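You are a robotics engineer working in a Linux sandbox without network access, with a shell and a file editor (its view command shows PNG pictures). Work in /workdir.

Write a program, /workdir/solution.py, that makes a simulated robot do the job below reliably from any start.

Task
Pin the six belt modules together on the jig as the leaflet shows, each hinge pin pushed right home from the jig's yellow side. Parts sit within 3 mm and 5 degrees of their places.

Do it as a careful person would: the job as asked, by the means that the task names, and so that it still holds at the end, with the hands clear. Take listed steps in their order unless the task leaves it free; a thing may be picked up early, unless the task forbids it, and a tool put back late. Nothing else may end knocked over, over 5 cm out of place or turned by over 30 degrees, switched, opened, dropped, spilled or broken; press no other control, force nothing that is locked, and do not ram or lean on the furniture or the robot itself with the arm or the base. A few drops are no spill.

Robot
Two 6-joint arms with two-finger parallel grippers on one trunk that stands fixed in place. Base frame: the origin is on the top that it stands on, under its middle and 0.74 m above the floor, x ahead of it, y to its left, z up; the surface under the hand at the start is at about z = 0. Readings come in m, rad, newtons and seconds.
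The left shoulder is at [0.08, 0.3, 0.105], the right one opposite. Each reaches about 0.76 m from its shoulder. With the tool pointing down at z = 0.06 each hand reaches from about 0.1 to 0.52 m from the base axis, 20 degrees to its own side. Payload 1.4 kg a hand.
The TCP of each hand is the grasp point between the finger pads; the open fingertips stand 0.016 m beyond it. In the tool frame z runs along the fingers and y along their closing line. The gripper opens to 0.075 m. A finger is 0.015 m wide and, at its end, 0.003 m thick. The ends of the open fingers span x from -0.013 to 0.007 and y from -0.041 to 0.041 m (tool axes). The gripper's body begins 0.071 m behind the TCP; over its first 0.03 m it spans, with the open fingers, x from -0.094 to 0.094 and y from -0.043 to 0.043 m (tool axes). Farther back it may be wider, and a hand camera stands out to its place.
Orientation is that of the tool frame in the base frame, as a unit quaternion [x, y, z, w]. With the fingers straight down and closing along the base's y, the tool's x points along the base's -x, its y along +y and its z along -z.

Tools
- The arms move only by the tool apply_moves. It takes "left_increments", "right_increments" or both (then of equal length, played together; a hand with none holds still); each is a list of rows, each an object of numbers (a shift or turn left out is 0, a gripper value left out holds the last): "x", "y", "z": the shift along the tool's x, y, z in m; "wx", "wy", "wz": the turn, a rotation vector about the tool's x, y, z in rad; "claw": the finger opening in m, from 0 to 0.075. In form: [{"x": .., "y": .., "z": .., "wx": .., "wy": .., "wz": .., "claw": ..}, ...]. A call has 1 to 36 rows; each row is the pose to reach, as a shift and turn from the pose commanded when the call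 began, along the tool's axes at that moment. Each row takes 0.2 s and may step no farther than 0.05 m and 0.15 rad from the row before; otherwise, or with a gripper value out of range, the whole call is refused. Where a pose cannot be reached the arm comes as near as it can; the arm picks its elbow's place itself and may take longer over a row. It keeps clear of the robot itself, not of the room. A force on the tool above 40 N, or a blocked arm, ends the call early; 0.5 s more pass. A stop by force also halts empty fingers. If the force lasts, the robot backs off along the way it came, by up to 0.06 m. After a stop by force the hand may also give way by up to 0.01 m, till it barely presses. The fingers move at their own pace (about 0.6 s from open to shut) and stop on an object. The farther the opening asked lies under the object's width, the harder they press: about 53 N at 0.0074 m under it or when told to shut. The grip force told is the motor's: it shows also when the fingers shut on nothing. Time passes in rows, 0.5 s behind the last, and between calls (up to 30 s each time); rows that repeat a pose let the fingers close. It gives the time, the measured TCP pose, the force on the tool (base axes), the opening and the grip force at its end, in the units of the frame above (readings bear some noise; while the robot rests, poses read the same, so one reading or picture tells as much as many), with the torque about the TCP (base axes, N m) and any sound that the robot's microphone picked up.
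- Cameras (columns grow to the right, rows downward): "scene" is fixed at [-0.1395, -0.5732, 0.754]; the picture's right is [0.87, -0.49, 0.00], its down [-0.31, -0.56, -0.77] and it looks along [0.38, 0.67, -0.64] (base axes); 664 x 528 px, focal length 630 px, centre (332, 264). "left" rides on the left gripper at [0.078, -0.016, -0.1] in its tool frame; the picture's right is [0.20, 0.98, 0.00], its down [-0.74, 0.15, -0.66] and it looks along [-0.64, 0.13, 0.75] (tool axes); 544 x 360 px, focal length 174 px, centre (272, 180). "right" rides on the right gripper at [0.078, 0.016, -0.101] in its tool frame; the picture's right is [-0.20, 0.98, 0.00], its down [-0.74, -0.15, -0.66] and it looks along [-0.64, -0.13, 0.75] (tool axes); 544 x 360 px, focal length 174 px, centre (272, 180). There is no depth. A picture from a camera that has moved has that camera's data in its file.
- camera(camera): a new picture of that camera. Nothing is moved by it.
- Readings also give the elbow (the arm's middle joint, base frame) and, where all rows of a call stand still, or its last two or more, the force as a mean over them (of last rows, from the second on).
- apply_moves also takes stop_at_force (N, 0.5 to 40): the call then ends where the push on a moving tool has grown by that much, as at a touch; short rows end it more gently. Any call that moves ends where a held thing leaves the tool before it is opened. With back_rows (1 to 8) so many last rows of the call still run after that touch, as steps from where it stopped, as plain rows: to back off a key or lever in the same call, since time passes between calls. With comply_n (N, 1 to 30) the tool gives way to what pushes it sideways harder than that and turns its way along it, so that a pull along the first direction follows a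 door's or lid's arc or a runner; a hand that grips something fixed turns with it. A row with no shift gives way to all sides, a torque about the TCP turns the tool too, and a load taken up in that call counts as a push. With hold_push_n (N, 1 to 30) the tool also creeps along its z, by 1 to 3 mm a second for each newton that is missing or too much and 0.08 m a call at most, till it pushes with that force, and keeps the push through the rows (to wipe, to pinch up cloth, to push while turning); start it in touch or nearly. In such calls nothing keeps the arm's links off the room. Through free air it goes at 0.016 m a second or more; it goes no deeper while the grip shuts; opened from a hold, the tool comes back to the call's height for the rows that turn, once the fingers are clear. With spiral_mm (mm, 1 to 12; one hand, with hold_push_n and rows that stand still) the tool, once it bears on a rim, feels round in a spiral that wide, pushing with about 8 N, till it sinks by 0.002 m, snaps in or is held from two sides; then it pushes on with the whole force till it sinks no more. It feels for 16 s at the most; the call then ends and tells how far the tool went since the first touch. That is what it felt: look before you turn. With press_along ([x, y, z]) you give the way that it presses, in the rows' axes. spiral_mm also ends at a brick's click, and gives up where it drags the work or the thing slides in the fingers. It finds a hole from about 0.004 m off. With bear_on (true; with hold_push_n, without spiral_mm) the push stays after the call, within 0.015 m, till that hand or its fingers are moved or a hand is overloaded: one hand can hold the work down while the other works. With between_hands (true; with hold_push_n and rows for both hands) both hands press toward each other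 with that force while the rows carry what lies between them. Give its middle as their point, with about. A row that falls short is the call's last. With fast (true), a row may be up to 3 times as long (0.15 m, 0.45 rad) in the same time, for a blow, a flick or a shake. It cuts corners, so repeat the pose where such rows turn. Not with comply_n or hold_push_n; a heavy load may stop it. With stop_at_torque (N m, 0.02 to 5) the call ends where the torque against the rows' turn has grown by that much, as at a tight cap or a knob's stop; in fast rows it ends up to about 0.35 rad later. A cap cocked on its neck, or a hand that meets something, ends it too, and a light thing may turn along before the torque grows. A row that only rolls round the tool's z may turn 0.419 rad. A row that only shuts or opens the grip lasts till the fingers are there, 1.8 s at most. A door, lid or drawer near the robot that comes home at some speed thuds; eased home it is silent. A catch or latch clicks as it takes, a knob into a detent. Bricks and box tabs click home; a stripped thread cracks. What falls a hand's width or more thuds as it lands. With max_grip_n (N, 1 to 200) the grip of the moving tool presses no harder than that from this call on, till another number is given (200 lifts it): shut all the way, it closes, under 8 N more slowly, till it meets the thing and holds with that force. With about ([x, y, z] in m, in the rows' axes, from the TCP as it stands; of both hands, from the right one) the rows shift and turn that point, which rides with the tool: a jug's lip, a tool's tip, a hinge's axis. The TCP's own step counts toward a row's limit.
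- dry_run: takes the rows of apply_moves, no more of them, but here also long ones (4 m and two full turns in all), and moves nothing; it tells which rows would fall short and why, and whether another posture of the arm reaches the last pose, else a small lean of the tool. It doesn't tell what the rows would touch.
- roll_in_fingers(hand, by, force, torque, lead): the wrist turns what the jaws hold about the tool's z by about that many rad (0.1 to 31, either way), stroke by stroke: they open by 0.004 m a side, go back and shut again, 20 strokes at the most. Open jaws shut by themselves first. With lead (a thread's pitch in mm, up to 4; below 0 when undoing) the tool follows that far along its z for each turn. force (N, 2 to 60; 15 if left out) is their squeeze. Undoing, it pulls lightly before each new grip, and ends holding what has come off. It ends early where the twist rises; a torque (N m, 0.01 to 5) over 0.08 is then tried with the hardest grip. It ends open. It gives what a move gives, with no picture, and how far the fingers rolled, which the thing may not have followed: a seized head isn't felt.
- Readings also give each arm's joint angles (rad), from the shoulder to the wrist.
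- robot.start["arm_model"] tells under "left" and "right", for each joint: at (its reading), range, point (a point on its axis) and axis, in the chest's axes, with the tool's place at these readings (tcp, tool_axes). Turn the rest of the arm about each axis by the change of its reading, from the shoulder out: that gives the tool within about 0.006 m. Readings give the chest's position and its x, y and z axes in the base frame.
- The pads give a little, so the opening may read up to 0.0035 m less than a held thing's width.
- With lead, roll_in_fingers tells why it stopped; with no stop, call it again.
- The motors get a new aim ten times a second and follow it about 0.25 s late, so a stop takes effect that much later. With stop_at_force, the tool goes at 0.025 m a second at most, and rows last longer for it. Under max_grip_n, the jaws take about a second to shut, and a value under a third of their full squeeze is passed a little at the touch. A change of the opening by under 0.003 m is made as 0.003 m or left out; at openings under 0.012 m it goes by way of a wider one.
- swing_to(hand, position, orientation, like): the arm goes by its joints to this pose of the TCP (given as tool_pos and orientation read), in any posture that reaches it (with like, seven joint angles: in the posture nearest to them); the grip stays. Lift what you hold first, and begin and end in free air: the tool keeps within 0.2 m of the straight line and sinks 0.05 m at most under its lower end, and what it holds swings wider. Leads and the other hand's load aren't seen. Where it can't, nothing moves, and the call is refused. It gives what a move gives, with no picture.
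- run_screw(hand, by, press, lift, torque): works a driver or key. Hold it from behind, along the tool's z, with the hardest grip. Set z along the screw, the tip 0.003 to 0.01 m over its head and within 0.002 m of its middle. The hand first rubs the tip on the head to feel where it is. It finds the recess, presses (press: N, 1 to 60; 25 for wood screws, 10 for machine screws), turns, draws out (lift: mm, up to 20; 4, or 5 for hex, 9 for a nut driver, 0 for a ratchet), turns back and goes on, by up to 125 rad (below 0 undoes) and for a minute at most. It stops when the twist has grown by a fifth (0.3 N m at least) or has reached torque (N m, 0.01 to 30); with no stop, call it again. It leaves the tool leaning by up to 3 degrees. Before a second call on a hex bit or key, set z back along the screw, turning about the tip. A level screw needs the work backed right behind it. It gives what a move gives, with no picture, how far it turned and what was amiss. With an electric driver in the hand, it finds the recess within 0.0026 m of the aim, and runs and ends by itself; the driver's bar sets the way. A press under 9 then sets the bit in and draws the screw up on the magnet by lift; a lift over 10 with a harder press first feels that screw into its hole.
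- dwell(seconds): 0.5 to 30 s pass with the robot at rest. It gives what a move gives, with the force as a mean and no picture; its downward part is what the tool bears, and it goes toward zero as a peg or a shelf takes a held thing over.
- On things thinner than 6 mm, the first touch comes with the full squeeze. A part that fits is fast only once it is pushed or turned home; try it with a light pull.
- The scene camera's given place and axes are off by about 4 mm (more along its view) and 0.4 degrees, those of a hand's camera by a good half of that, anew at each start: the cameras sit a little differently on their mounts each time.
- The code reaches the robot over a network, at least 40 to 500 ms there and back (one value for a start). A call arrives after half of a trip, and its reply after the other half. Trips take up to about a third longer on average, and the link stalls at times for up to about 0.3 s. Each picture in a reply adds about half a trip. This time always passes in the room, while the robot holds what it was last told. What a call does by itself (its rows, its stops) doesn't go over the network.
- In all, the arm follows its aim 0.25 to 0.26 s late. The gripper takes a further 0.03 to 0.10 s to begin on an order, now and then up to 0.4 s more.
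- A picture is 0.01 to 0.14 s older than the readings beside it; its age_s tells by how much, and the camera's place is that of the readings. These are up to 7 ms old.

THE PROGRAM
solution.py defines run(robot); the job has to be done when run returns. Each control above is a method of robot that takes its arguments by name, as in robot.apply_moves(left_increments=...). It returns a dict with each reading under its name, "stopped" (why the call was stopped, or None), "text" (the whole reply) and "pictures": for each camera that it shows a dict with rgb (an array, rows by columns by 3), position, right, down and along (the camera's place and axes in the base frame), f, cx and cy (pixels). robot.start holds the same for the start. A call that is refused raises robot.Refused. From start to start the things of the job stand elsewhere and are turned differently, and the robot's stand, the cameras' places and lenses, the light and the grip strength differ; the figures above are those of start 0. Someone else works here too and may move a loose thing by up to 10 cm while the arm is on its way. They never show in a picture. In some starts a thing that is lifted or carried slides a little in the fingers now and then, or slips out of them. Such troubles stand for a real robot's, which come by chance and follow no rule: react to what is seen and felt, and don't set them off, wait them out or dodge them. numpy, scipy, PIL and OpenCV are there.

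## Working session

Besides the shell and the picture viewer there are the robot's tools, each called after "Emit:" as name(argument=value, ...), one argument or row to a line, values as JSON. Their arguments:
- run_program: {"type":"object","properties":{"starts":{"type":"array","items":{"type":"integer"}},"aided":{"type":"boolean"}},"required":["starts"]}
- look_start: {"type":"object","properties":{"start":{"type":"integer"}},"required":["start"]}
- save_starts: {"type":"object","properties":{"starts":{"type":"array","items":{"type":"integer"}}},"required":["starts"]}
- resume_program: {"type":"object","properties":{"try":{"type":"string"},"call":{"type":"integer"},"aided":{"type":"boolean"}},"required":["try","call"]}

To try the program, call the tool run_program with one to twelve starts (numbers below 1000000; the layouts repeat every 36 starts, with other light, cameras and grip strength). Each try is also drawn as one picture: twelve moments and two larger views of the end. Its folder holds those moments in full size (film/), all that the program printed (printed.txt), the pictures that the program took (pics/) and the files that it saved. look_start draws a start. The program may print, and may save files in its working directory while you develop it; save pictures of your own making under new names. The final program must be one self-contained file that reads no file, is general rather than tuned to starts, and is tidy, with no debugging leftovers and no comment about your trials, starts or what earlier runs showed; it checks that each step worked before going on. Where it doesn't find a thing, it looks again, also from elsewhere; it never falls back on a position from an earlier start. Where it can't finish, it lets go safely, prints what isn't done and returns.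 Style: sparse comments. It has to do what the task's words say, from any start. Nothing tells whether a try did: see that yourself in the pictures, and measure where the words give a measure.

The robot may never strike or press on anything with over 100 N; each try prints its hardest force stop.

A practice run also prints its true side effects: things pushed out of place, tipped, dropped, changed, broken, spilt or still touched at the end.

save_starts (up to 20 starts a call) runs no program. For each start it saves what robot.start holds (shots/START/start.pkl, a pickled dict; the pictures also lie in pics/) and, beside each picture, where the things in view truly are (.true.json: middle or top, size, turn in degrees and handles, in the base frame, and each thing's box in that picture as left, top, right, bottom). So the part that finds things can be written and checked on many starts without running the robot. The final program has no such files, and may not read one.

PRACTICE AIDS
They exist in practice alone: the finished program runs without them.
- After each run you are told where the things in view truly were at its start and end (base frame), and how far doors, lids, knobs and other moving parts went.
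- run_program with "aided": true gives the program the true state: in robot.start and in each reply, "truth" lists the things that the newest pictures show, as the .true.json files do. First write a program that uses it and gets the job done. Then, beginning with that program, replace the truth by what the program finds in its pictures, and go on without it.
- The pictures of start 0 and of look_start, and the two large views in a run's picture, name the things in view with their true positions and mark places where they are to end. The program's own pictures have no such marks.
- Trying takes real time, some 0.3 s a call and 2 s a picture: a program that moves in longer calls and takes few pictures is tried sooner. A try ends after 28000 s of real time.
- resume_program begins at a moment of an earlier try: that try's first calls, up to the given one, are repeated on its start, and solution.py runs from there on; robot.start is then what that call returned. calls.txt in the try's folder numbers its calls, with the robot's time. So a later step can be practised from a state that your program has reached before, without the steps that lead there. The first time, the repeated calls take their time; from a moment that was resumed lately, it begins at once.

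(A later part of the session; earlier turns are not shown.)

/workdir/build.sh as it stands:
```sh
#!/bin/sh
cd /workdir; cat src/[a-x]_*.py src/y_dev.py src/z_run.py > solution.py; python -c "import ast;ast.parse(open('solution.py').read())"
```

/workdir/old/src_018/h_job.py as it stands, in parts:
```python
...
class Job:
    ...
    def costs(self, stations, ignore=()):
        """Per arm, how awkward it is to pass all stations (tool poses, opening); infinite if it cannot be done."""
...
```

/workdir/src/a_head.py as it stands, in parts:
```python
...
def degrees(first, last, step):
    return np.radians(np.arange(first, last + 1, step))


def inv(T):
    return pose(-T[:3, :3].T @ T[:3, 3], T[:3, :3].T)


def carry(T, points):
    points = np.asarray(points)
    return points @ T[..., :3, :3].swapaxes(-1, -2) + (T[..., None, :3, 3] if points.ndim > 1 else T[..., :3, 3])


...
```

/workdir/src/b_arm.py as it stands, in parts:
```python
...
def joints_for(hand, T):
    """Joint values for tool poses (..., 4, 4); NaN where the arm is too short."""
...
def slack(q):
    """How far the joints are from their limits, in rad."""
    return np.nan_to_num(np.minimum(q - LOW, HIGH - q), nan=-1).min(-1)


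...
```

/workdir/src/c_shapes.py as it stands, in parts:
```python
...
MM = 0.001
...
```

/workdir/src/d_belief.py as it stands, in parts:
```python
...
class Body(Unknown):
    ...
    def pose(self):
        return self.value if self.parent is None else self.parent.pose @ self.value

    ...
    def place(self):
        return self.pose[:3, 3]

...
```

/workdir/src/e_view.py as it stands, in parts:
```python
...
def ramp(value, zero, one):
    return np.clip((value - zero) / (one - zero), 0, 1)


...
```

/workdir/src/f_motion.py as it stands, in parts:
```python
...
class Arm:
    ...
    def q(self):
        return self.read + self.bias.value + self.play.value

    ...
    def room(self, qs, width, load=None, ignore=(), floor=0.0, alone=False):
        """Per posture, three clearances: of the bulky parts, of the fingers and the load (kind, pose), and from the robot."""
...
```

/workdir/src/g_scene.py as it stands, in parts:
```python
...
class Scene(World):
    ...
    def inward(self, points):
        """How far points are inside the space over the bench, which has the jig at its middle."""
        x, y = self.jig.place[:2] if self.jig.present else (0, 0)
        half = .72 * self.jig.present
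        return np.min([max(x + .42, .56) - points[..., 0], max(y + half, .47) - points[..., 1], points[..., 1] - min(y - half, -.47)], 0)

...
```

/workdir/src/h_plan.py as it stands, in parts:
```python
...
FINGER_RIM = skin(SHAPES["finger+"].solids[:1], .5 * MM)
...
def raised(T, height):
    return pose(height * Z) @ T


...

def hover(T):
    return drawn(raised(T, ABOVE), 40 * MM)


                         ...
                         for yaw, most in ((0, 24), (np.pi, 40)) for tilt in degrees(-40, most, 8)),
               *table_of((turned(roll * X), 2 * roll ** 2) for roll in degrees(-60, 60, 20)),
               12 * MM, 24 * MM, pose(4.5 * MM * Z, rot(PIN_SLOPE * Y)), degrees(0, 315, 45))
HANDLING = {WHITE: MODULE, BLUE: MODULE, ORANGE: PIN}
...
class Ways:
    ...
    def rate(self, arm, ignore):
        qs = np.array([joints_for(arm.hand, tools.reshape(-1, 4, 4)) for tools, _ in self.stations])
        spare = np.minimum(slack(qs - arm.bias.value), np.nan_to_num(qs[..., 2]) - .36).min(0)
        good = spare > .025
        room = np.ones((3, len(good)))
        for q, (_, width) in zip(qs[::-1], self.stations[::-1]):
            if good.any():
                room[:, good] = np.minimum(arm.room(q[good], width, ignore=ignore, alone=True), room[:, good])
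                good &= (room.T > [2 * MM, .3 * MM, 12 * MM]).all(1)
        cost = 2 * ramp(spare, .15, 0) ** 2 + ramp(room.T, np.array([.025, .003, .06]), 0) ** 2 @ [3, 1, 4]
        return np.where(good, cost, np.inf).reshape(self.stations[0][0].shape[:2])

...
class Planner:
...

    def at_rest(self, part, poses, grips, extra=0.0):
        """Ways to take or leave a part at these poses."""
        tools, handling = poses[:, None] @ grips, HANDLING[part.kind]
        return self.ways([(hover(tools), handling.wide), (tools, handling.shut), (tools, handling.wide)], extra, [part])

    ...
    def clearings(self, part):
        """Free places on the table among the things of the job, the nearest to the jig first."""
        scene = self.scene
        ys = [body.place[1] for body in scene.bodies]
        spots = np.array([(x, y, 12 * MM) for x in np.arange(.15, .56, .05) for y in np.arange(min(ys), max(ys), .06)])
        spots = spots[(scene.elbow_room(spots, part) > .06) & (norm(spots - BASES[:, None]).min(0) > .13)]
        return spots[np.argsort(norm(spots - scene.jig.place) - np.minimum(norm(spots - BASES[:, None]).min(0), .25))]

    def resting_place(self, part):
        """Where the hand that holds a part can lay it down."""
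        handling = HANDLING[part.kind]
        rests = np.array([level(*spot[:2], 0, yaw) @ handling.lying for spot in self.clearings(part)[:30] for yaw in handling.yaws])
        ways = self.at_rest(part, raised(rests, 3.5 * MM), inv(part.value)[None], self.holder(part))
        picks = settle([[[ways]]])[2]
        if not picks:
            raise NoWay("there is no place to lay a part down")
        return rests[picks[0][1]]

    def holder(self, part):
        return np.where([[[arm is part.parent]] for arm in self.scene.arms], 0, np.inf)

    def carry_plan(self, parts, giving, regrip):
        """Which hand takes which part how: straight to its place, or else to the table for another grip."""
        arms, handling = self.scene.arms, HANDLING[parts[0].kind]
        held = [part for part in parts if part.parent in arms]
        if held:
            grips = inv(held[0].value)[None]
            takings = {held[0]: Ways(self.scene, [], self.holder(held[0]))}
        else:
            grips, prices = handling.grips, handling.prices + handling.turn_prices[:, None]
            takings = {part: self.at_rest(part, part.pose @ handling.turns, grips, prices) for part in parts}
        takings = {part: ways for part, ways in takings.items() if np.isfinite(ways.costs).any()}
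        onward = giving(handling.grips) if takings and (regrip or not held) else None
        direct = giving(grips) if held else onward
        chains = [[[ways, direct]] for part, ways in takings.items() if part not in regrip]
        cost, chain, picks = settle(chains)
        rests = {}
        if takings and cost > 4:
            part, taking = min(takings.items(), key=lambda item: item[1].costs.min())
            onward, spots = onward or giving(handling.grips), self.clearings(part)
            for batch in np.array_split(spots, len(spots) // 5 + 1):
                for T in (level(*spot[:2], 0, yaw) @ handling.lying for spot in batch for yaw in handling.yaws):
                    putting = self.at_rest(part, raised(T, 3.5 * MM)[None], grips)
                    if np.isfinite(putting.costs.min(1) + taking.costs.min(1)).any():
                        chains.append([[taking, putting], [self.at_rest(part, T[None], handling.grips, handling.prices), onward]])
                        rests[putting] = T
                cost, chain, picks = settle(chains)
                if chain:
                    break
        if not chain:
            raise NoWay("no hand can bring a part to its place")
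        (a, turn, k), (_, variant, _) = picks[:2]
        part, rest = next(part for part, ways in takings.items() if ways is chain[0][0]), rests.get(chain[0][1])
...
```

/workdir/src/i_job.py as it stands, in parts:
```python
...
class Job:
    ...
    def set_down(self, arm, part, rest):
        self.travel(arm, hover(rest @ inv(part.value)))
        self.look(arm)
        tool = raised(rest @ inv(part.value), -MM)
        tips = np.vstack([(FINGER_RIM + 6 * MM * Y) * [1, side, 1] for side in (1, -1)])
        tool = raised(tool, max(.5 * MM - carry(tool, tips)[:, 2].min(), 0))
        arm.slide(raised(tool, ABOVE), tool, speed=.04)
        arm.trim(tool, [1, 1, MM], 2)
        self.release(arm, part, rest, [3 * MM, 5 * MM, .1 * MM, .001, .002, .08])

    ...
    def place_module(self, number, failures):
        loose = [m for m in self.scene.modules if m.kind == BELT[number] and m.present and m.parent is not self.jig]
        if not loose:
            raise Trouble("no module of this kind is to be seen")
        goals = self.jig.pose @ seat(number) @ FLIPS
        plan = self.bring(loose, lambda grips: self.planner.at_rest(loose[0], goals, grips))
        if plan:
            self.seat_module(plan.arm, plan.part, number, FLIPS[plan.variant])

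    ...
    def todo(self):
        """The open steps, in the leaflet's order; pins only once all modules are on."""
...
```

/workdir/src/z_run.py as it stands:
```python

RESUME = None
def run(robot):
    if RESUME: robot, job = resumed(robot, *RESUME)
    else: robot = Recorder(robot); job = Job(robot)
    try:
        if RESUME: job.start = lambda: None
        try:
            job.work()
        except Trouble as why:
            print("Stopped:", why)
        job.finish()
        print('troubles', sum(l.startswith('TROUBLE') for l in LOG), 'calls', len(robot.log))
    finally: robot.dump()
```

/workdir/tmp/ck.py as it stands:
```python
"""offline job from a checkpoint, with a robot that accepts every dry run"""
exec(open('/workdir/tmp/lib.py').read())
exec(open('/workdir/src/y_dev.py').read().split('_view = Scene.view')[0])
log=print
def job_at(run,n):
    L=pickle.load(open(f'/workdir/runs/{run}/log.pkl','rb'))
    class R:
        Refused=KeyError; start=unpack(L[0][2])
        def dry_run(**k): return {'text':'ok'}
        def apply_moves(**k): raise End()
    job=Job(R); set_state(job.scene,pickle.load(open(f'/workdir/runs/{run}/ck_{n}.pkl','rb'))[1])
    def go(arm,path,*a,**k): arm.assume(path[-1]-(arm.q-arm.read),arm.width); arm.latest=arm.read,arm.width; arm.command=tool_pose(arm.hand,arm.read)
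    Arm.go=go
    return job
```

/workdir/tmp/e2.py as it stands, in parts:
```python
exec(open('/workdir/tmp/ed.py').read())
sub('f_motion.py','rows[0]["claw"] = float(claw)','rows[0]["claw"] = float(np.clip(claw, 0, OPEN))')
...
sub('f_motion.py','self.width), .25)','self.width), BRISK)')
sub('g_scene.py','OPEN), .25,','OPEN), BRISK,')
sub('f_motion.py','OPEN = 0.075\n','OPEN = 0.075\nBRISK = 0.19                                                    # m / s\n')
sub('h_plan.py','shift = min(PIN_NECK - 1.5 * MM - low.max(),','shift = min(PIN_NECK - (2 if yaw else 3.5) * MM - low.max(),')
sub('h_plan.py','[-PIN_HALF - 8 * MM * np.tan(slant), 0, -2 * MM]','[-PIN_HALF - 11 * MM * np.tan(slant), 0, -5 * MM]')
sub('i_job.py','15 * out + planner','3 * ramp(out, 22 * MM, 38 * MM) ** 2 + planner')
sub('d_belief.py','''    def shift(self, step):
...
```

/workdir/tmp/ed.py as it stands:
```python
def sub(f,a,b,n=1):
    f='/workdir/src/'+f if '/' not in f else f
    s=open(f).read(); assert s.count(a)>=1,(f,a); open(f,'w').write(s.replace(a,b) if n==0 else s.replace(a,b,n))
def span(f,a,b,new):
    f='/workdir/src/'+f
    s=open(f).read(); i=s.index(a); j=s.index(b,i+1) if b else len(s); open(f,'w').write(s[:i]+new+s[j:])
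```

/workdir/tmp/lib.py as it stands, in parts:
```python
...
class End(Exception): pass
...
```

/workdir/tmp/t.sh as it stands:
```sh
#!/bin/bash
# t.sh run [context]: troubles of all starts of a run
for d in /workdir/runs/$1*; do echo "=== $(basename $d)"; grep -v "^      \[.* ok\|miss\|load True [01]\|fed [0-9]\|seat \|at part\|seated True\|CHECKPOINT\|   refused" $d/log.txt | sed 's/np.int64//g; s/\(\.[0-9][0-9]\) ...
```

```bash
cd /workdir && cat > tmp/e1.py <<'EOF'
exec(open('/workdir/tmp/ed.py').read())
sub('g_scene.py','max(x + .42, .56)','max(x + .46, .56)')
sub('h_plan.py','''def hover(T):''','''def afloat(tools, height):
    """Lifts tool poses until the fingertips are this far above the table."""
    tips = np.vstack([(FINGER_RIM + 6 * MM * Y) * [1, side, 1] for side in (1, -1)])
    lift = np.maximum(height - carry(tools, tips)[..., 2].min(-1), 0)
    return tools + np.multiply.outer(lift, pose(Z) - pose())


def hover(T):''')
sub('h_plan.py','''    def at_rest(self, part, poses, grips, extra=0.0):
        """Ways to take or leave a part at these poses."""
        tools, handling = poses[:, None] @ grips, HANDLING[part.kind]
''','''    def at_rest(self, part, tools, extra=0.0):
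        """Ways to take or leave a part with the tool at these poses (variant, grip)."""
        handling = HANDLING[part.kind]
''')
sub('h_plan.py','''        ys = [body.place[1] for body in scene.bodies]
        spots = np.array([(x, y, 12 * MM) for x in np.arange(.15, .56, .05) for y in np.arange(min(ys), max(ys), .06)])
''','''        spots = np.array([(x, scene.jig.place[1] + y, 12 * MM) for x in np.arange(.15, .56, .05) for y in np.arange(-.48, .5, .06)])
''')
sub('h_plan.py','self.at_rest(part, raised(rests, 3.5 * MM), inv(part.value)[None], self.holder(part))','self.at_rest(part, afloat(rests[:, None] @ inv(part.value), 3 * MM), self.holder(part))')
sub('h_plan.py','self.at_rest(part, part.pose @ handling.turns, grips, prices)','self.at_rest(part, (part.pose @ handling.turns)[:, None] @ grips, prices)')
sub('h_plan.py','self.at_rest(part, raised(T, 3.5 * MM)[None], grips)','self.at_rest(part, afloat(T @ grips[None], 3 * MM))')
sub('h_plan.py','self.at_rest(part, T[None], handling.grips, handling.prices)','self.at_rest(part, T @ handling.grips[None], handling.prices)')
sub('h_plan.py','2 * roll ** 2) for roll in degrees(-60, 60, 20)','1.5 * roll ** 2 + 9 * roll ** 4) for roll in degrees(-60, 60, 20)')
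sub('h_plan.py','''        cost = 2 * ramp(spare, .15, 0) ** 2 +''','''        stretch = ramp(np.nan_to_num(qs[..., 2]).min(0), 1.1, .4)
        cost = 2 * ramp(spare, .15, 0) ** 2 + stretch ** 2 +''')
sub('i_job.py','self.planner.at_rest(loose[0], goals, grips)','self.planner.at_rest(loose[0], goals[:, None] @ grips)')
sub('i_job.py','''        tool = raised(rest @ inv(part.value), -MM)
        tips = np.vstack([(FINGER_RIM + 6 * MM * Y) * [1, side, 1] for side in (1, -1)])
        tool = raised(tool, max(.5 * MM - carry(tool, tips)[:, 2].min(), 0))
''','''        tool = afloat(raised(rest @ inv(part.value), -MM), .5 * MM)
''')
EOF
python3 tmp/e1.py && ./build.sh && cat > tmp/p1.py <<'EOF'
exec(open('/workdir/tmp/ck.py').read())
import sys,time
run=sys.argv[1]
for n in sys.argv[2:]:
    job=job_at(run,n); t=time.time()
    name,step,number=[s for s in job.todo() if s[1]][0]
    job.take=lambda plan: (_ for _ in ()).throw(End())
    job.set_down=lambda *a: (_ for _ in ()).throw(End())
    try: step(number,0)
    except End: pass
    except Trouble as w: print('T',w)
    print(n,name,round(time.time()-t,1))
EOF
grep CHECKPOINT runs/024_start151/log.txt | tail -14; OMP_NUM_THREADS=1 python3 tmp/p1.py 024_start151 $(grep "CHECKPOINT pin" runs/024_start151/log.txt | awk '{print $NF}')
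```

```text
CHECKPOINT module 4 is not on the jig 82
CHECKPOINT module 5 is not on the jig 107
CHECKPOINT module 6 is not on the jig 131
CHECKPOINT pin 5 is not home 154
CHECKPOINT pin 5 is not home 174
CHECKPOINT pin 4 is not home 238
CHECKPOINT pin 3 is not home 292
CHECKPOINT pin 1 is not home 350
CHECKPOINT pin 2 is not home 403
CHECKPOINT pin 2 is not home 428
CHECKPOINT pin 2 is not home 451
CHECKPOINT pin 2 is not home 456
CHECKPOINT inspection 458
CHECKPOINT inspection 467
PLAN 4 [ 251.3 -428.4   20.6] right 0.59 turn 4 grip 3 variant 7 rest None []
154 pin 5 is not home 5.5
PLAN 4 [ 250.9 -255.6   21. ] left 1.25 turn 2 grip 13 variant 7 rest None []
174 pin 5 is not home 6.0
PLAN 4 [ 250.  -385.6   21.1] right 1.28 turn 4 grip 5 variant 7 rest None []
238 pin 4 is not home 5.1
PLAN 4 [ 224.9 -430.4   20.7] right 1.63 turn 3 grip 32 variant 6 rest None []
292 pin 3 is not home 4.7
PLAN 4 [ 250.4 -341.7   21. ] right 3.76 turn 4 grip 6 variant 7 rest None []
350 pin 1 is not home 3.9
PLAN 4 [ 250.4 -341.6   21. ] right 3.32 turn 4 grip 6 variant 9 rest None []
403 pin 2 is not home 4.0
PLAN 4 [ 250.3 -342.5   20.6] right 3.32 turn 4 grip 6 variant 9 rest None []
428 pin 2 is not home 4.8
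PLAN 4 [ 263.8 -306.6   90.9] left 0.36 turn 0 grip 0 variant 8 rest None []Traceback (most recent call last):
  File "/workdir/tmp/p1.py", line 9, in <module>
    try: step(number,0)
         ~~~~^^^^^^^^^^
  File "/workdir/solution.py", line 1720, in pin_hinge
    self.feed_pin(plan.arm, pin, number, ROLLS[0][roll], LET_GO[depth])
    ~~~~~~~~~~~~~^^^^^^^^^^^^^^^^^^^^^^^^^^^^^^^^^^^^^^^^^^^^^^^^^^^^^^
  File "/workdir/solution.py", line 1730, in feed_pin
    self.look(arm, self.jig)
    ~~~~~~~~~^^^^^^^^^^^^^^^
  File "/workdir/solution.py", line 1530, in look
    view = scene.view(arm)
  File "/workdir/solution.py", line 1009, in view
    picture = self.robot.camera(camera=name)["pictures"][name]
              ^^^^^^^^^^^^^^^^^
AttributeError: type object 'R' has no attribute 'camera'
```

```bash
cd /workdir && cat > tmp/p2.py <<'EOF'
exec(open('/workdir/tmp/ck.py').read())
import sys,time
run=sys.argv[1]
_settle=settle
def settle(chains,patience=80):
    r=_settle(chains,patience)
    if r[1] and len(r[1][0])>1:
        for ways,way in zip(sum(r[1],[]),r[2]):
            arm=ways.scene.arms[way[0]]
            if not ways.stations: continue
            qs=np.array([joints_for(arm.hand,t[way[1:]]) for t,_ in ways.stations])
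            print('   ',arm.hand,tuple(map(int,way)),round(ways.costs[way],2),'slack',np.round(slack(qs-arm.bias.value).min(),2),np.round(qs[-1]*100),'room',np.array([arm.room(q[None],w,alone=True,ignore=ways.scene.pins)[:,0] for q,(_,w) in zip(qs,ways.stations)]).min(0)*1e3)
    return r
for n in sys.argv[2:]:
    job=job_at(run,n); t=time.time()
    name,step,number=[s for s in job.todo() if s[1]][0]
    job.take=job.feed_pin=job.seat_module=job.push_pin=job.set_down=lambda *a: (_ for _ in ()).throw(End())
    try: step(number,0)
    except End: pass
    except Trouble as w: print('T',w)
    print(n,name,round(time.time()-t,1))
EOF
OMP_NUM_THREADS=1 python3 tmp/p2.py 024_start151 350 403 451 456; sed -i 's/if takings and cost > 4:/if takings and cost > 2.5:/' src/h_plan.py; ./build.sh;  OMP_NUM_THREADS=1 python3 tmp/p2.py 024_start151 350 403
```

```text
    right (1, 4, 6) 2.88 slack 0.23 [-43.   6. 225. 111. 132. -49.] room [41.6  3.3 27.5]
    right (1, 7, 6) 0.88 slack 0.39 [107.  43. 163. 115. 145. 107.] room [16.3  1.2 48.6]
PLAN 4 [ 250.4 -341.7   21. ] right 3.76 turn 4 grip 6 variant 7 rest None []
350 pin 1 is not home 4.1
    right (1, 4, 6) 2.88 slack 0.23 [-43.   6. 225. 111. 132. -49.] room [41.6  3.3 27.5]
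    right (1, 9, 6) 0.45 slack 0.79 [ 91.   9. 212.  74. 125.  92.] room [18.3  4.  48.2]
PLAN 4 [ 250.4 -341.6   21. ] right 3.32 turn 4 grip 6 variant 9 rest None []
403 pin 2 is not home 4.3
    left (0, 8, 0) 0.36 slack 0.11 [ 122.   47.  156.  137.  138. -193.] room [29.5 14.9 51.7]
PLAN 4 [ 263.8 -306.6   90.9] left 0.36 turn 0 grip 0 variant 8 rest None []
451 pin 2 is not home 1.2
    left (0, 8, 0) 0.39 slack 0.11 [ 122.   47.  156.  137.  138. -193.] room [29.5 14.9 51.7]
PLAN 4 [ 79.2 552.1 242.7] left 0.39 turn 0 grip 0 variant 8 rest None []
456 pin 2 is not home 1.4
    right (1, 4, 6) 2.88 slack 0.23 [-43.   6. 225. 111. 132. -49.] room [41.6  3.3 27.5]
    right (1, 7, 6) 0.88 slack 0.39 [107.  43. 163. 115. 145. 107.] room [16.3  1.2 48.6]
    right (1, 4, 6) 2.88 slack 0.23 [-43.   6. 225. 111. 132. -49.] room [41.6  3.3 27.5]
    right (1, 7, 6) 0.88 slack 0.39 [107.  43. 163. 115. 145. 107.] room [16.3  1.2 48.6]
PLAN 4 [ 250.4 -341.7   21. ] right 3.76 turn 4 grip 6 variant 7 rest None []
350 pin 1 is not home 7.5
    right (1, 4, 6) 2.88 slack 0.23 [-43.   6. 225. 111. 132. -49.] room [41.6  3.3 27.5]
    right (1, 9, 6) 0.45 slack 0.79 [ 91.   9. 212.  74. 125.  92.] room [18.3  4.  48.2]
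    right (1, 4, 6) 2.88 slack 0.23 [-43.   6. 225. 111. 132. -49.] room [41.6  3.3 27.5]
    right (1, 9, 6) 0.45 slack 0.79 [ 91.   9. 212.  74. 125.  92.] room [18.3  4.  48.2]
PLAN 4 [ 250.4 -341.6   21. ] right 3.32 turn 4 grip 6 variant 9 rest None []
403 pin 2 is not home 10.9
```

```bash
cd /workdir && sed -i 's/if takings and cost > 2.5:/if takings and cost > 4:/' src/h_plan.py; ./build.sh
```

```text
(no output)
```

Emit:
run_program(
  starts=[187,197,186,189,190,192,193,195,196,198],
  aided=true,
)

```text
start 187: the program ran to its end; ended at 1231 s after 546 calls; force stops 0; side effects: none; picture: runs/025_start187/film.png
truly, at the start (base frame, m): belt module middle [0.101, 0.101, 0.008], turned 50.0 degrees; flight module middle [0.466, 0.219, 0.022], turned 2.0 degrees; belt module middle [0.331, 0.172, 0.008], turned -23.0 degrees; belt module middle [0.186, 0.183, 0.008], turned 84.0 degrees; flight module middle [0.194, 0.434, 0.022], turned -99.0 degrees; belt module middle [0.303, 0.326, 0.008], turned 125.0 degrees; hinge pin middle [0.267, -0.253, 0.021], turned -90.0 degrees; hinge pin middle [0.267, -0.298, 0.021], turned -90.0 degrees; hinge pin middle [0.267, -0.339, 0.021], turned -90.0 degrees; hinge pin middle [0.267, -0.384, 0.021], turned -90.0 degrees; hinge pin middle [0.267, -0.425, 0.021], turned -90.0 degrees; leaflet middle [0.489, -0.102, 0.133], turned -94.0 degrees
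truly, at the end (base frame, m): belt module middle [0.255, -0.145, 0.044], turned 90.0 degrees; flight module middle [0.255, 0.007, 0.058], turned -88.0 degrees; belt module middle [0.255, -0.031, 0.044], turned -90.0 degrees; belt module middle [0.255, -0.069, 0.044], turned 90.0 degrees; flight module middle [0.255, -0.107, 0.058], turned 90.0 degrees; belt module middle [0.255, 0.045, 0.044], turned -89.0 degrees; hinge pin middle [0.25, -0.088, 0.044], turned -90.0 degrees; hinge pin middle [0.25, -0.012, 0.044], turned 91.0 degrees; hinge pin middle [0.25, 0.026, 0.044], turned -88.0 degrees; hinge pin middle [0.25, -0.05, 0.044], turned -90.0 degrees; hinge pin middle [0.25, -0.126, 0.044], turned -90.0 degrees
The belt is pinned.
troubles 5 calls 547

start 197: the program ran to its end; ended at 297 s after 146 calls; force stops 0; side effects: none; picture: runs/025_start197/film.png
truly, at the start (base frame, m): belt module middle [0.183, 0.461, 0.008], turned -4.0 degrees; flight module middle [0.557, 0.561, 0.022], turned -47.0 degrees; belt module middle [0.377, 0.527, 0.008], turned -173.0 degrees; belt module middle [0.257, 0.491, 0.008], turned -88.0 degrees; flight module middle [0.126, 0.67, 0.022], turned -137.0 degrees; belt module middle [0.461, 0.626, 0.008], turned -119.0 degrees; hinge pin middle [0.267, 0.047, 0.021], turned -90.0 degrees; hinge pin middle [0.267, 0.002, 0.021], turned -90.0 degrees; hinge pin middle [0.267, -0.039, 0.021], turned -90.0 degrees; hinge pin middle [0.267, -0.084, 0.021], turned -90.0 degrees; hinge pin middle [0.267, -0.125, 0.021], turned -90.0 degrees; leaflet middle [0.455, 0.215, 0.133], turned -78.0 degrees
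truly, at the end (base frame, m): belt module middle [0.255, 0.269, 0.044], turned -90.0 degrees; belt module middle [0.255, 0.231, 0.044], turned 90.0 degrees; belt module middle [0.255, 0.345, 0.044], turned -90.0 degrees; flight module middle [0.255, 0.307, 0.058], turned 90.0 degrees; belt module middle [0.255, 0.155, 0.044], turned 90.0 degrees; hinge pin middle [0.267, 0.047, 0.021], turned -90.0 degrees; hinge pin middle [0.267, 0.002, 0.021], turned -90.0 degrees; hinge pin middle [0.267, -0.039, 0.021], turned -90.0 degrees; hinge pin middle [0.267, -0.084, 0.021], turned -90.0 degrees; hinge pin middle [0.267, -0.125, 0.021], turned -90.0 degrees
Not done: module 5 is not on the jig; pin 2 is not home; pin 1 is not home; pin 3 is not home; pin 4 is not home; pin 5 is not home
troubles 3 calls 147

start 186: the program ran to its end; ended at 902 s after 456 calls; force stops 0; side effects: none; picture: runs/025_start186/film.png
truly, at the start (base frame, m): belt module middle [0.227, 0.017, 0.008], turned 54.0 degrees; flight module middle [0.331, 0.104, 0.022], turned 158.0 degrees; belt module middle [0.379, -0.014, 0.008], turned -84.0 degrees; belt module middle [0.12, 0.142, 0.008], turned -174.0 degrees; flight module middle [0.33, 0.248, 0.022], turned 170.0 degrees; belt module middle [0.471, 0.193, 0.008], turned -107.0 degrees; hinge pin middle [0.267, -0.403, 0.021], turned -90.0 degrees; hinge pin middle [0.267, -0.448, 0.021], turned -90.0 degrees; hinge pin middle [0.267, -0.489, 0.021], turned -90.0 degrees; hinge pin middle [0.267, -0.534, 0.021], turned -90.0 degrees; hinge pin middle [0.267, -0.575, 0.021], turned -90.0 degrees; leaflet middle [0.495, -0.312, 0.133], turned -91.0 degrees
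truly, at the end (base frame, m): belt module middle [0.255, -0.105, 0.044], turned 92.0 degrees; flight module middle [0.255, -0.257, 0.058], turned -90.0 degrees; belt module middle [0.255, -0.181, 0.044], turned -90.0 degrees; belt module middle [0.255, -0.219, 0.044], turned 90.0 degrees; flight module middle [0.255, -0.143, 0.058], turned 91.0 degrees; belt module middle [0.255, -0.295, 0.044], turned -90.0 degrees; hinge pin middle [0.25, -0.124, 0.044], turned -89.0 degrees; hinge pin middle [0.25, -0.276, 0.044], turned -90.0 degrees; hinge pin middle [0.249, -0.238, 0.044], turned -90.0 degrees; hinge pin middle [0.249, -0.2, 0.044], turned -90.0 degrees; hinge pin middle [0.25, -0.162, 0.044], turned -90.0 degrees
The belt is pinned.
troubles 1 calls 457

start 189: the program ran to its end; ended at 986 s after 466 calls; force stops 0; side effects: none; picture: runs/025_start189/film.png
truly, at the start (base frame, m): belt module middle [0.144, 0.409, 0.008], turned -43.0 degrees; flight module middle [0.294, 0.498, 0.022], turned -90.0 degrees; belt module middle [0.357, 0.336, 0.008], turned 82.0 degrees; belt module middle [0.121, 0.557, 0.008], turned -126.0 degrees; flight module middle [0.185, 0.658, 0.022], turned -136.0 degrees; belt module middle [0.355, 0.592, 0.008], turned -96.0 degrees; hinge pin middle [0.267, 0.047, 0.021], turned -90.0 degrees; hinge pin middle [0.267, 0.002, 0.021], turned -90.0 degrees; hinge pin middle [0.267, -0.039, 0.021], turned -90.0 degrees; hinge pin middle [0.267, -0.084, 0.021], turned -90.0 degrees; hinge pin middle [0.267, -0.125, 0.021], turned -90.0 degrees
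truly, at the end (base frame, m): belt module middle [0.255, 0.155, 0.044], turned -89.0 degrees; flight module middle [0.255, 0.307, 0.058], turned 91.0 degrees; belt module middle [0.255, 0.345, 0.044], turned -88.0 degrees; belt module middle [0.255, 0.269, 0.044], turned 91.0 degrees; flight module middle [0.255, 0.193, 0.058], turned 92.0 degrees; belt module middle [0.255, 0.231, 0.044], turned 91.0 degrees; hinge pin middle [0.249, 0.288, 0.044], turned -89.0 degrees; hinge pin middle [0.25, 0.326, 0.044], turned -89.0 degrees; hinge pin middle [0.249, 0.25, 0.044], turned -89.0 degrees; hinge pin middle [0.25, 0.212, 0.044], turned -88.0 degrees; hinge pin middle [0.25, 0.174, 0.044], turned -88.0 degrees
The belt is pinned.
troubles 1 calls 467

start 190: the program ran to its end; ended at 984 s after 486 calls; force stops 1, the hardest at 40 N; side effects: none; picture: runs/025_start190/film.png
truly, at the start (base frame, m): belt module middle [0.163, 0.14, 0.008], turned -76.0 degrees; flight module middle [0.381, 0.394, 0.022], turned -94.0 degrees; belt module middle [0.226, 0.313, 0.008], turned -104.0 degrees; belt module middle [0.223, 0.396, 0.008], turned 79.0 degrees; flight module middle [0.092, 0.494, 0.022], turned 160.0 degrees; belt module middle [0.476, 0.381, 0.008], turned -142.0 degrees; hinge pin middle [0.267, -0.153, 0.021], turned -90.0 degrees; hinge pin middle [0.267, -0.198, 0.021], turned -90.0 degrees; hinge pin middle [0.267, -0.239, 0.021], turned -90.0 degrees; hinge pin middle [0.267, -0.284, 0.021], turned -90.0 degrees; hinge pin middle [0.267, -0.325, 0.021], turned -90.0 degrees; leaflet middle [0.53, 0.001, 0.133], turned -95.0 degrees
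truly, at the end (base frame, m): belt module middle [0.255, 0.031, 0.044], turned -88.0 degrees; flight module middle [0.255, -0.007, 0.058], turned 90.0 degrees; belt module middle [0.255, -0.045, 0.044], turned 90.0 degrees; belt module middle [0.255, 0.145, 0.044], turned -88.0 degrees; flight module middle [0.255, 0.107, 0.058], turned -88.0 degrees; belt module middle [0.255, 0.069, 0.044], turned 91.0 degrees; hinge pin middle [0.25, 0.05, 0.044], turned -88.0 degrees; hinge pin middle [0.25, 0.126, 0.044], turned -88.0 degrees; hinge pin middle [0.25, 0.088, 0.044], turned -89.0 degrees; hinge pin middle [0.25, -0.026, 0.044], turned -90.0 degrees; hinge pin middle [0.25, 0.012, 0.044], turned -89.0 degrees
The belt is pinned.
troubles 2 calls 487

start 192: the program ran to its end; ended at 908 s after 506 calls; force stops 0; side effects: none; picture: runs/025_start192/film.png
truly, at the start (base frame, m): belt module middle [0.196, 0.025, 0.008], turned 4.0 degrees; flight module middle [0.382, 0.098, 0.022], turned 2.0 degrees; belt module middle [0.381, 0.014, 0.008], turned -58.0 degrees; belt module middle [0.124, 0.126, 0.008], turned -170.0 degrees; flight module middle [0.153, 0.22, 0.022], turned -18.0 degrees; belt module middle [0.316, 0.236, 0.008], turned -136.0 degrees; hinge pin middle [0.267, -0.403, 0.021], turned -90.0 degrees; hinge pin middle [0.267, -0.448, 0.021], turned -90.0 degrees; hinge pin middle [0.267, -0.489, 0.021], turned -90.0 degrees; hinge pin middle [0.267, -0.534, 0.021], turned -90.0 degrees; hinge pin middle [0.267, -0.575, 0.021], turned -90.0 degrees
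truly, at the end (base frame, m): belt module middle [0.255, -0.105, 0.044], turned 92.0 degrees; flight module middle [0.255, -0.143, 0.058], turned -89.0 degrees; belt module middle [0.255, -0.219, 0.044], turned -90.0 degrees; belt module middle [0.255, -0.181, 0.044], turned -90.0 degrees; flight module middle [0.255, -0.257, 0.058], turned -90.0 degrees; belt module middle [0.255, -0.295, 0.044], turned 90.0 degrees; hinge pin middle [0.25, -0.124, 0.044], turned -89.0 degrees; hinge pin middle [0.25, -0.276, 0.044], turned -90.0 degrees; hinge pin middle [0.25, -0.238, 0.044], turned -90.0 degrees; hinge pin middle [0.249, -0.2, 0.044], turned -90.0 degrees; hinge pin middle [0.25, -0.162, 0.044], turned -90.0 degrees
The belt is pinned.
troubles 5 calls 507

start 193: the program ran to its end; ended at 1214 s after 564 calls; force stops 0; side effects: none; picture: runs/025_start193/film.png
truly, at the start (base frame, m): belt module middle [0.21, 0.149, 0.008], turned 53.0 degrees; flight module middle [0.304, 0.207, 0.022], turned 25.0 degrees; belt module middle [0.333, 0.11, 0.008], turned 117.0 degrees; belt module middle [0.164, 0.304, 0.008], turned 149.0 degrees; flight module middle [0.273, 0.398, 0.022], turned 51.0 degrees; belt module middle [0.376, 0.368, 0.008], turned -30.0 degrees; hinge pin middle [0.267, -0.253, 0.021], turned -90.0 degrees; hinge pin middle [0.267, -0.298, 0.021], turned -90.0 degrees; hinge pin middle [0.267, -0.339, 0.021], turned -90.0 degrees; hinge pin middle [0.267, -0.384, 0.021], turned -90.0 degrees; hinge pin middle [0.267, -0.425, 0.021], turned -90.0 degrees; leaflet middle [0.518, -0.022, 0.133], turned -86.0 degrees
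truly, at the end (base frame, m): belt module middle [0.255, 0.045, 0.044], turned 92.0 degrees; flight module middle [0.255, 0.007, 0.058], turned -88.0 degrees; belt module middle [0.255, -0.031, 0.044], turned 90.0 degrees; belt module middle [0.255, -0.145, 0.044], turned -89.0 degrees; flight module middle [0.255, -0.107, 0.058], turned -90.0 degrees; belt module middle [0.255, -0.069, 0.044], turned -90.0 degrees; hinge pin middle [0.249, -0.088, 0.044], turned -90.0 degrees; hinge pin middle [0.25, 0.026, 0.044], turned -88.0 degrees; hinge pin middle [0.25, -0.05, 0.044], turned -90.0 degrees; hinge pin middle [0.25, -0.012, 0.044], turned -89.0 degrees; hinge pin middle [0.25, -0.126, 0.044], turned -90.0 degrees
The belt is pinned.
troubles 4 calls 565

start 195: the program ran to its end; ended at 854 s after 410 calls; force stops 0; side effects: none; picture: runs/025_start195/film.png
truly, at the start (base frame, m): belt module middle [0.112, 0.134, 0.008], turned -109.0 degrees; flight module middle [0.456, 0.354, 0.022], turned 35.0 degrees; belt module middle [0.352, 0.309, 0.008], turned 153.0 degrees; belt module middle [0.253, 0.29, 0.008], turned -104.0 degrees; flight module middle [0.22, 0.403, 0.022], turned 178.0 degrees; belt module middle [0.361, 0.473, 0.008], turned 65.0 degrees; hinge pin middle [0.267, -0.153, 0.021], turned -90.0 degrees; hinge pin middle [0.267, -0.198, 0.021], turned -90.0 degrees; hinge pin middle [0.267, -0.239, 0.021], turned -90.0 degrees; hinge pin middle [0.267, -0.284, 0.021], turned -90.0 degrees; hinge pin middle [0.267, -0.325, 0.021], turned -90.0 degrees; leaflet middle [0.468, -0.011, 0.133], turned -76.0 degrees
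truly, at the end (base frame, m): belt module middle [0.255, -0.045, 0.044], turned -90.0 degrees; flight module middle [0.255, 0.107, 0.058], turned -89.0 degrees; belt module middle [0.255, 0.069, 0.044], turned 91.0 degrees; belt module middle [0.255, 0.145, 0.044], turned 91.0 degrees; flight module middle [0.255, -0.007, 0.058], turned 90.0 degrees; belt module middle [0.255, 0.031, 0.044], turned -88.0 degrees; hinge pin middle [0.249, 0.126, 0.044], turned -89.0 degrees; hinge pin middle [0.25, 0.088, 0.044], turned -89.0 degrees; hinge pin middle [0.25, 0.05, 0.044], turned -88.0 degrees
The belt is pinned.
troubles 0 calls 411

start 196: the program ran to its end; ended at 971 s after 464 calls; force stops 0; side effects: none; picture: runs/025_start196/film.png
truly, at the start (base frame, m): belt module middle [0.117, 0.088, 0.008], turned 2.0 degrees; flight module middle [0.362, 0.18, 0.022], turned 81.0 degrees; belt module middle [0.318, 0.069, 0.008], turned -39.0 degrees; belt module middle [0.229, 0.121, 0.008], turned -111.0 degrees; flight module middle [0.249, 0.246, 0.022], turned 97.0 degrees; belt module middle [0.401, 0.331, 0.008], turned 152.0 degrees; hinge pin middle [0.267, -0.353, 0.021], turned -90.0 degrees; hinge pin middle [0.267, -0.398, 0.021], turned -90.0 degrees; hinge pin middle [0.267, -0.439, 0.021], turned -90.0 degrees; hinge pin middle [0.267, -0.484, 0.021], turned -90.0 degrees; hinge pin middle [0.267, -0.525, 0.021], turned -90.0 degrees; leaflet middle [0.542, -0.104, 0.133], turned -75.0 degrees
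truly, at the end (base frame, m): belt module middle [0.255, -0.055, 0.044], turned 92.0 degrees; flight module middle [0.255, -0.207, 0.058], turned 90.0 degrees; belt module middle [0.255, -0.169, 0.044], turned -90.0 degrees; belt module middle [0.255, -0.131, 0.044], turned -90.0 degrees; flight module middle [0.255, -0.093, 0.058], turned 91.0 degrees; belt module middle [0.255, -0.245, 0.044], turned -90.0 degrees; hinge pin middle [0.25, -0.074, 0.044], turned -89.0 degrees; hinge pin middle [0.25, -0.112, 0.044], turned -90.0 degrees; hinge pin middle [0.25, -0.226, 0.044], turned -90.0 degrees; hinge pin middle [0.25, -0.188, 0.044], turned -90.0 degrees; hinge pin middle [0.25, -0.15, 0.044], turned -90.0 degrees
The belt is pinned.
troubles 0 calls 465

start 198: the program ran to its end; ended at 792 s after 417 calls; force stops 0; side effects: none; picture: runs/025_start198/film.png
truly, at the start (base frame, m): belt module middle [0.16, 0.155, 0.008], turned -53.0 degrees; flight module middle [0.484, 0.277, 0.022], turned 152.0 degrees; belt module middle [0.303, 0.263, 0.008], turned -94.0 degrees; belt module middle [0.174, 0.373, 0.008], turned -2.0 degrees; flight module middle [0.334, 0.343, 0.022], turned -159.0 degrees; belt module middle [0.421, 0.411, 0.008], turned 9.0 degrees; hinge pin middle [0.267, -0.153, 0.021], turned -90.0 degrees; hinge pin middle [0.267, -0.198, 0.021], turned -90.0 degrees; hinge pin middle [0.267, -0.239, 0.021], turned -90.0 degrees; hinge pin middle [0.267, -0.284, 0.021], turned -90.0 degrees; hinge pin middle [0.267, -0.325, 0.021], turned -90.0 degrees; leaflet middle [0.479, -0.009, 0.133], turned -83.0 degrees
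truly, at the end (base frame, m): belt module middle [0.255, 0.031, 0.044], turned -88.0 degrees; flight module middle [0.255, -0.007, 0.058], turned 90.0 degrees; belt module middle [0.255, 0.145, 0.044], turned 91.0 degrees; belt module middle [0.255, -0.045, 0.044], turned 90.0 degrees; flight module middle [0.255, 0.107, 0.058], turned 91.0 degrees; belt module middle [0.255, 0.069, 0.044], turned -89.0 degrees; hinge pin middle [0.249, 0.126, 0.044], turned -89.0 degrees; hinge pin middle [0.25, 0.088, 0.044], turned -89.0 degrees; hinge pin middle [0.249, 0.05, 0.044], turned -88.0 degrees; hinge pin middle [0.25, -0.026, 0.044], turned -90.0 degrees; hinge pin middle [0.25, 0.012, 0.044], turned -89.0 degrees
The belt is pinned.
troubles 0 calls 418
```

```bash
cd /workdir; tmp/t.sh 025 2
```

```text
=== 025_start186
   !! 220 apply_moves None {'head pan, tilt': [-0.34, 0.98]}
   pin out 3.84 0.98 [ 0.  -0.3 -0.3]
TROUBLE pin 5 is not home a pin does not go home
=== 025_start187
      [92] 1 FAIL e0.00 c0.00 n330 [0. 0. 0. 0. 0. 0.]
TROUBLE module 4 is not on the jig something is not where it was
--
      [157] 1 FAIL e0.27 c0.64 n237 
   load False 0.0
TROUBLE module 6 is not on the jig a part is not in the fingers as it was
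--
   pushed [  28.3    0.5    2.4    0.4 -108.8   -5.2]
   pin out 24.36 0.99 [ 0.  -0.4 -1.3]
TROUBLE pin 1 is not home a pin does not go home
--
   pin out -0.87 0.98 [ 0.  -0.4 -0.2]
PLAN 4 [ 250.3 -299.9   21.1] left 3.61 turn 1 grip 12 variant 8 rest None []
TROUBLE pin 2 is not home a pin is not where it was
--
   width 0.01
   load True 2.23
TROUBLE pin 2 is not home a part is not in the fingers as it was
=== 025_start189
PLAN 1 [164.6 402.9   8. ] left 0.99 turn 0 grip 58 variant 0 rest None []
   !! 138 apply_moves None {'left ': "row 2 (row 2: the arm would meet the robot's body; short by 0.00 m and 0.0 rad)"}
TROUBLE module 6 is not on the jig the left arm was stopped: out of reach
=== 025_start190
      [179] 4 FAIL e0.17 c0.65 n228 
   load False 0.0
TROUBLE pin 1 is not home a part is not in the fingers as it was
--
   load False 0.0
   !! 192 apply_moves stopped in row 2 (left hand): the force on the tool passed its limit at 40 N (the readings are from after the stop); the commanded pose is now the measured one {'stopped in row 2
TROUBLE pin 1 is not home the left arm was stopped: stopped in row 2 (left hand): the force on the tool passed its limit at 40 N (the readings are from after the stop); the commanded pose is now the m
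=== 025_start192
      [120] 2 FAIL e0.00 c0.00 n456 [ 0.  0. -0. -0. -0.  0.]
      [120] 2 FAIL e0.00 c0.00 n456 [ 0.   0.  -0.  -0.  -0.1  0. ]
TROUBLE module 5 is not on the jig something is not where it was
--
   width 0.05
PLAN 1 [313.5 238.    8. ] right 1.89 turn 0 grip 54 variant 1 rest None []
TROUBLE module 6 is not on the jig the right arm cannot reach that far
PLAN 1 [313.  239.3   8. ] right 2.86 turn 0 grip 54 variant 1 rest None []
TROUBLE module 6 is not on the jig the right arm cannot reach that far
PLAN 1 [313.3 239.4   8. ] right 2.99 turn 0 grip 54 variant 1 rest None []
TROUBLE module 6 is not on the jig the right arm cannot reach that far
--
   pushed [ 2.9  1.2 -0.9  5.7 -9.2  4.2]
   pin out 3.04 0.98 [ 0.  -0.3 -0.3]
TROUBLE pin 5 is not home a pin does not go home
=== 025_start193
      [134] 1 FAIL e0.00 c0.00 n471 [-0. -0. -0. -0.  0.  0.]
      [134] 1 FAIL e0.00 c0.00 n471 [-0.  -0.  -0.  -0.1  0.   0. ]
TROUBLE module 6 is not on the jig something is not where it was
--
      [173] 1 FAIL e0.30 c0.52 n194 
   load False 0.0
TROUBLE module 6 is not on the jig a part is not in the fingers as it was
--
   width 0.01
   !! 335 apply_moves stopped in row 9 (right hand): the held thing left the tool; the commanded pose is now the measured one {'stopped in row 9 (right hand)': 'the held thing left the tool; the comma
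TROUBLE pin 3 is not home the right arm was stopped: stopped in row 9 (right hand): the held thing left the tool; the commanded pose is now the measured one
--
   pushed [  28.5    0.     2.1    2.4 -116.8   -1.8]
   pin out 33.88 0.99 [ 0.1  0.8 -2.8]
TROUBLE pin 1 is not home a pin does not go home
=== 025_start195
=== 025_start196
=== 025_start197
PLAN 1 [364.6 533.6   8. ] left 0.0 turn 0 grip 59 variant 0 rest None []
   width 0.05
TROUBLE module 5 is not on the jig no hand can bring a part to its place
--
      [114] 1 FAIL e0.06 c0.15 n344 [-0.4 -2.1 -2.  -2.8  1.  -0. ]
      [114] 1 FAIL e0.12 c0.38 n359 [ 12.4   0.7  -5.9 -20.2 -23.7   7.7]
TROUBLE module 6 is not on the jig something is not where it was
=== 025_start198
```

```bash
cd /workdir && grep -n -A14 "CHECKPOINT module 5" runs/025_start197/log.txt | cut -c1-170 | head -24; echo; grep -n -B3 -A12 "PLAN.*364.6" runs/025_start197/log.txt | cut -c1-150 | tail -3; echo ----190; grep -n -A32 "CHECKPOINT pin 1" runs/025_start190/log.txt | cut -c1-170 | head -48
```

```text
145:CHECKPOINT module 5 is not on the jig 111
146-TROUBLE module 5 is not on the jig no hand can bring a part to its place
147:CHECKPOINT module 5 is not on the jig 111
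148-TROUBLE module 5 is not on the jig no hand can bring a part to its place
149-CHECKPOINT module 6 is not on the jig 111
150-PLAN 1 [450.9 633.6   8. ] left 0.38 turn 0 grip 56 variant 0 rest None []
151-      [114] 1 FAIL e0.06 c0.15 n344 [-0.4 -2.1 -2.  -2.8  1.  -0. ]
152-      [114] 1 FAIL e0.12 c0.38 n359 [ 12.4   0.7  -5.9 -20.2 -23.7   7.7]
153-TROUBLE module 6 is not on the jig something is not where it was
154-CHECKPOINT module 6 is not on the jig 118
155-PLAN 1 [363.7 642.8   8. ] left 0.49 turn 0 grip 22 variant 1 rest None []
156-      [120] 1 ok e0.84 c0.85 n335 [ 0.2  1.   0.6  0.6 -1.   0.5]
157-      [122] 1 ok e0.75 c0.80 n390 [-0.6 -0.7 -0.5  0.8 -0.7 -0.1]
158-   miss [ 0.6 -0.7 -0.2  3.9 -0.3  2.5]
159-   at part [ 0.6  1.2  0.5  6.  -2.1  2.4]
160-   width 0.054
161-      [128] 1 ok e0.71 c0.76 n368 

125-   load True 0.13
126-      [102] 1 ok e0.86 c0.89 n406 
127-      [102] jig ok e0.79 c0.87 n1526 [-0.4  0.6 -1.5 -5.1  4.  -0.7]
----190
194:CHECKPOINT pin 1 is not home 159
195-PLAN 4 [ 260.1 -154.5   21. ] left 0.26 turn 3 grip 15 variant 7 rest None []
196-      [166] jig ok e0.71 c0.87 n2211 [-1.8  6.2  5.7  6.2  3.5 -3.6]
197-      [166] rack ok e0.58 c0.94 n1917 [ 0.   0.7 -0.2 -0.6  1.8  2.2]
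198-      [168] jig ok e0.70 c0.85 n1786 [ 0.5  3.   2.5 -0.9  1.5 -3.1]
199-      [168] rack ok e0.56 c0.92 n2458 [-0.6 -1.1  0.5 -1.8  0.7  2.3]
200-   miss [-0.4  0.7 -0.3  1.8  2.4 -0.2]
201-      [173] jig ok e0.67 c0.90 n1502 [ 0.9  0.5  0.7  0.5 -0.6 -2.5]
202-      [173] rack ok e0.56 c0.93 n2663 [ 0.5  1.2 -1.   0.7  2.   0.9]
203-   at part [-0.4  0.2  0.6 -0.7  3.1  2.2]
204-   width 0.0104
205-      [176] 4 ok e0.34 c0.85 n230 
206-   load True 1.46
207-      [176] jig ok e0.73 c0.83 n2120 [-0.4  2.   2.4  3.9  1.6 -0.2]
208-      [176] rack ok e0.59 c0.90 n1700 [-0.2 -0.6  0.  -0.8  0.5  1.2]
209-      [179] 4 FAIL e0.17 c0.65 n228 
210-   load False 0.0
211-TROUBLE pin 1 is not home a part is not in the fingers as it was
212:CHECKPOINT pin 1 is not home 180
213-PLAN 4 [ 76.9 554.8 228.3] left 2.73 turn 0 grip 0 variant 0 rest [150.  -11.6   4.5] [(np.int64(1), np.int64(0), np.int64(23)), (np.int64(1), np.int64(7), np.int64(2
214-      [190] 4 FAIL e0.12 c0.61 n225 
215-   load False 0.0
216-      [190] jig ok e0.80 c0.89 n2719 [-5.1  7.7  4.3 -4.4  7.2 -0.7]
217-   !! 192 apply_moves stopped in row 2 (left hand): the force on the tool passed its limit at 40 N (the readings are from after the stop); the commanded pose is now t
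218-TROUBLE pin 1 is not home the left arm was stopped: stopped in row 2 (left hand): the force on the tool passed its limit at 40 N (the readings are from after the stop
219-   !! 193 apply_moves None {'stops so far': '1, the hardest at 40 N'}
220:CHECKPOINT pin 1 is not home 193
221-   !! 194 apply_moves None {'stops so far': '1, the hardest at 40 N'}
222-   !! 195 apply_moves None {'stops so far': '1, the hardest at 40 N'}
223-PLAN 4 [ 81.3 552.9 233.6] left 2.88 turn 0 grip 0 variant 0 rest [350.   48.4   4.5] [(np.int64(1), np.int64(0), np.int64(23)), (np.int64(1), np.int64(7), np.int64(2
224-   !! 198 apply_moves None {'stops so far': '1, the hardest at 40 N'}
225-   !! 199 apply_moves None {'stops so far': '1, the hardest at 40 N'}
226-      [200] 4 ok e0.41 c0.89 n240 
227-   load True 2.49
228-      [200] jig ok e0.70 c0.93 n2266 [-2.  -1.1 -0.7 -0.4  5.3  2.2]
229-   !! 201 apply_moves None {'stops so far': '1, the hardest at 40 N'}
230-   !! 202 apply_moves None {'stops so far': '1, the hardest at 40 N'}
231-   !! 203 apply_moves None {'stops so far': '1, the hardest at 40 N'}
232-   !! 204 apply_moves None {'stops so far': '1, the hardest at 40 N'}
233-   !! 205 apply_moves None {'stops so far': '1, the hardest at 40 N'}
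234:CHECKPOINT pin 1 is not home 205
235-   !! 206 apply_moves None {'stops so far': '1, the hardest at 40 N'}
236-   !! 207 apply_moves None {'stops so far': '1, the hardest at 40 N'}
237-PLAN 4 [ 260.3 -199.6   20.8] left 0.68 turn 2 grip 14 variant 7 rest None []
238-   !! 211 apply_moves None {'stops so far': '1, the hardest at 40 N'}
239-   !! 212 apply_moves None {'stops so far': '1, the hardest at 40 N'}
240-      [213] rack ok e0.64 c0.91 n1983 [-0.8  6.4  5.3  7.1  6.2 -6. ]
241-   !! 214 apply_moves None {'stops so far': '1, the hardest at 40 N'}
```

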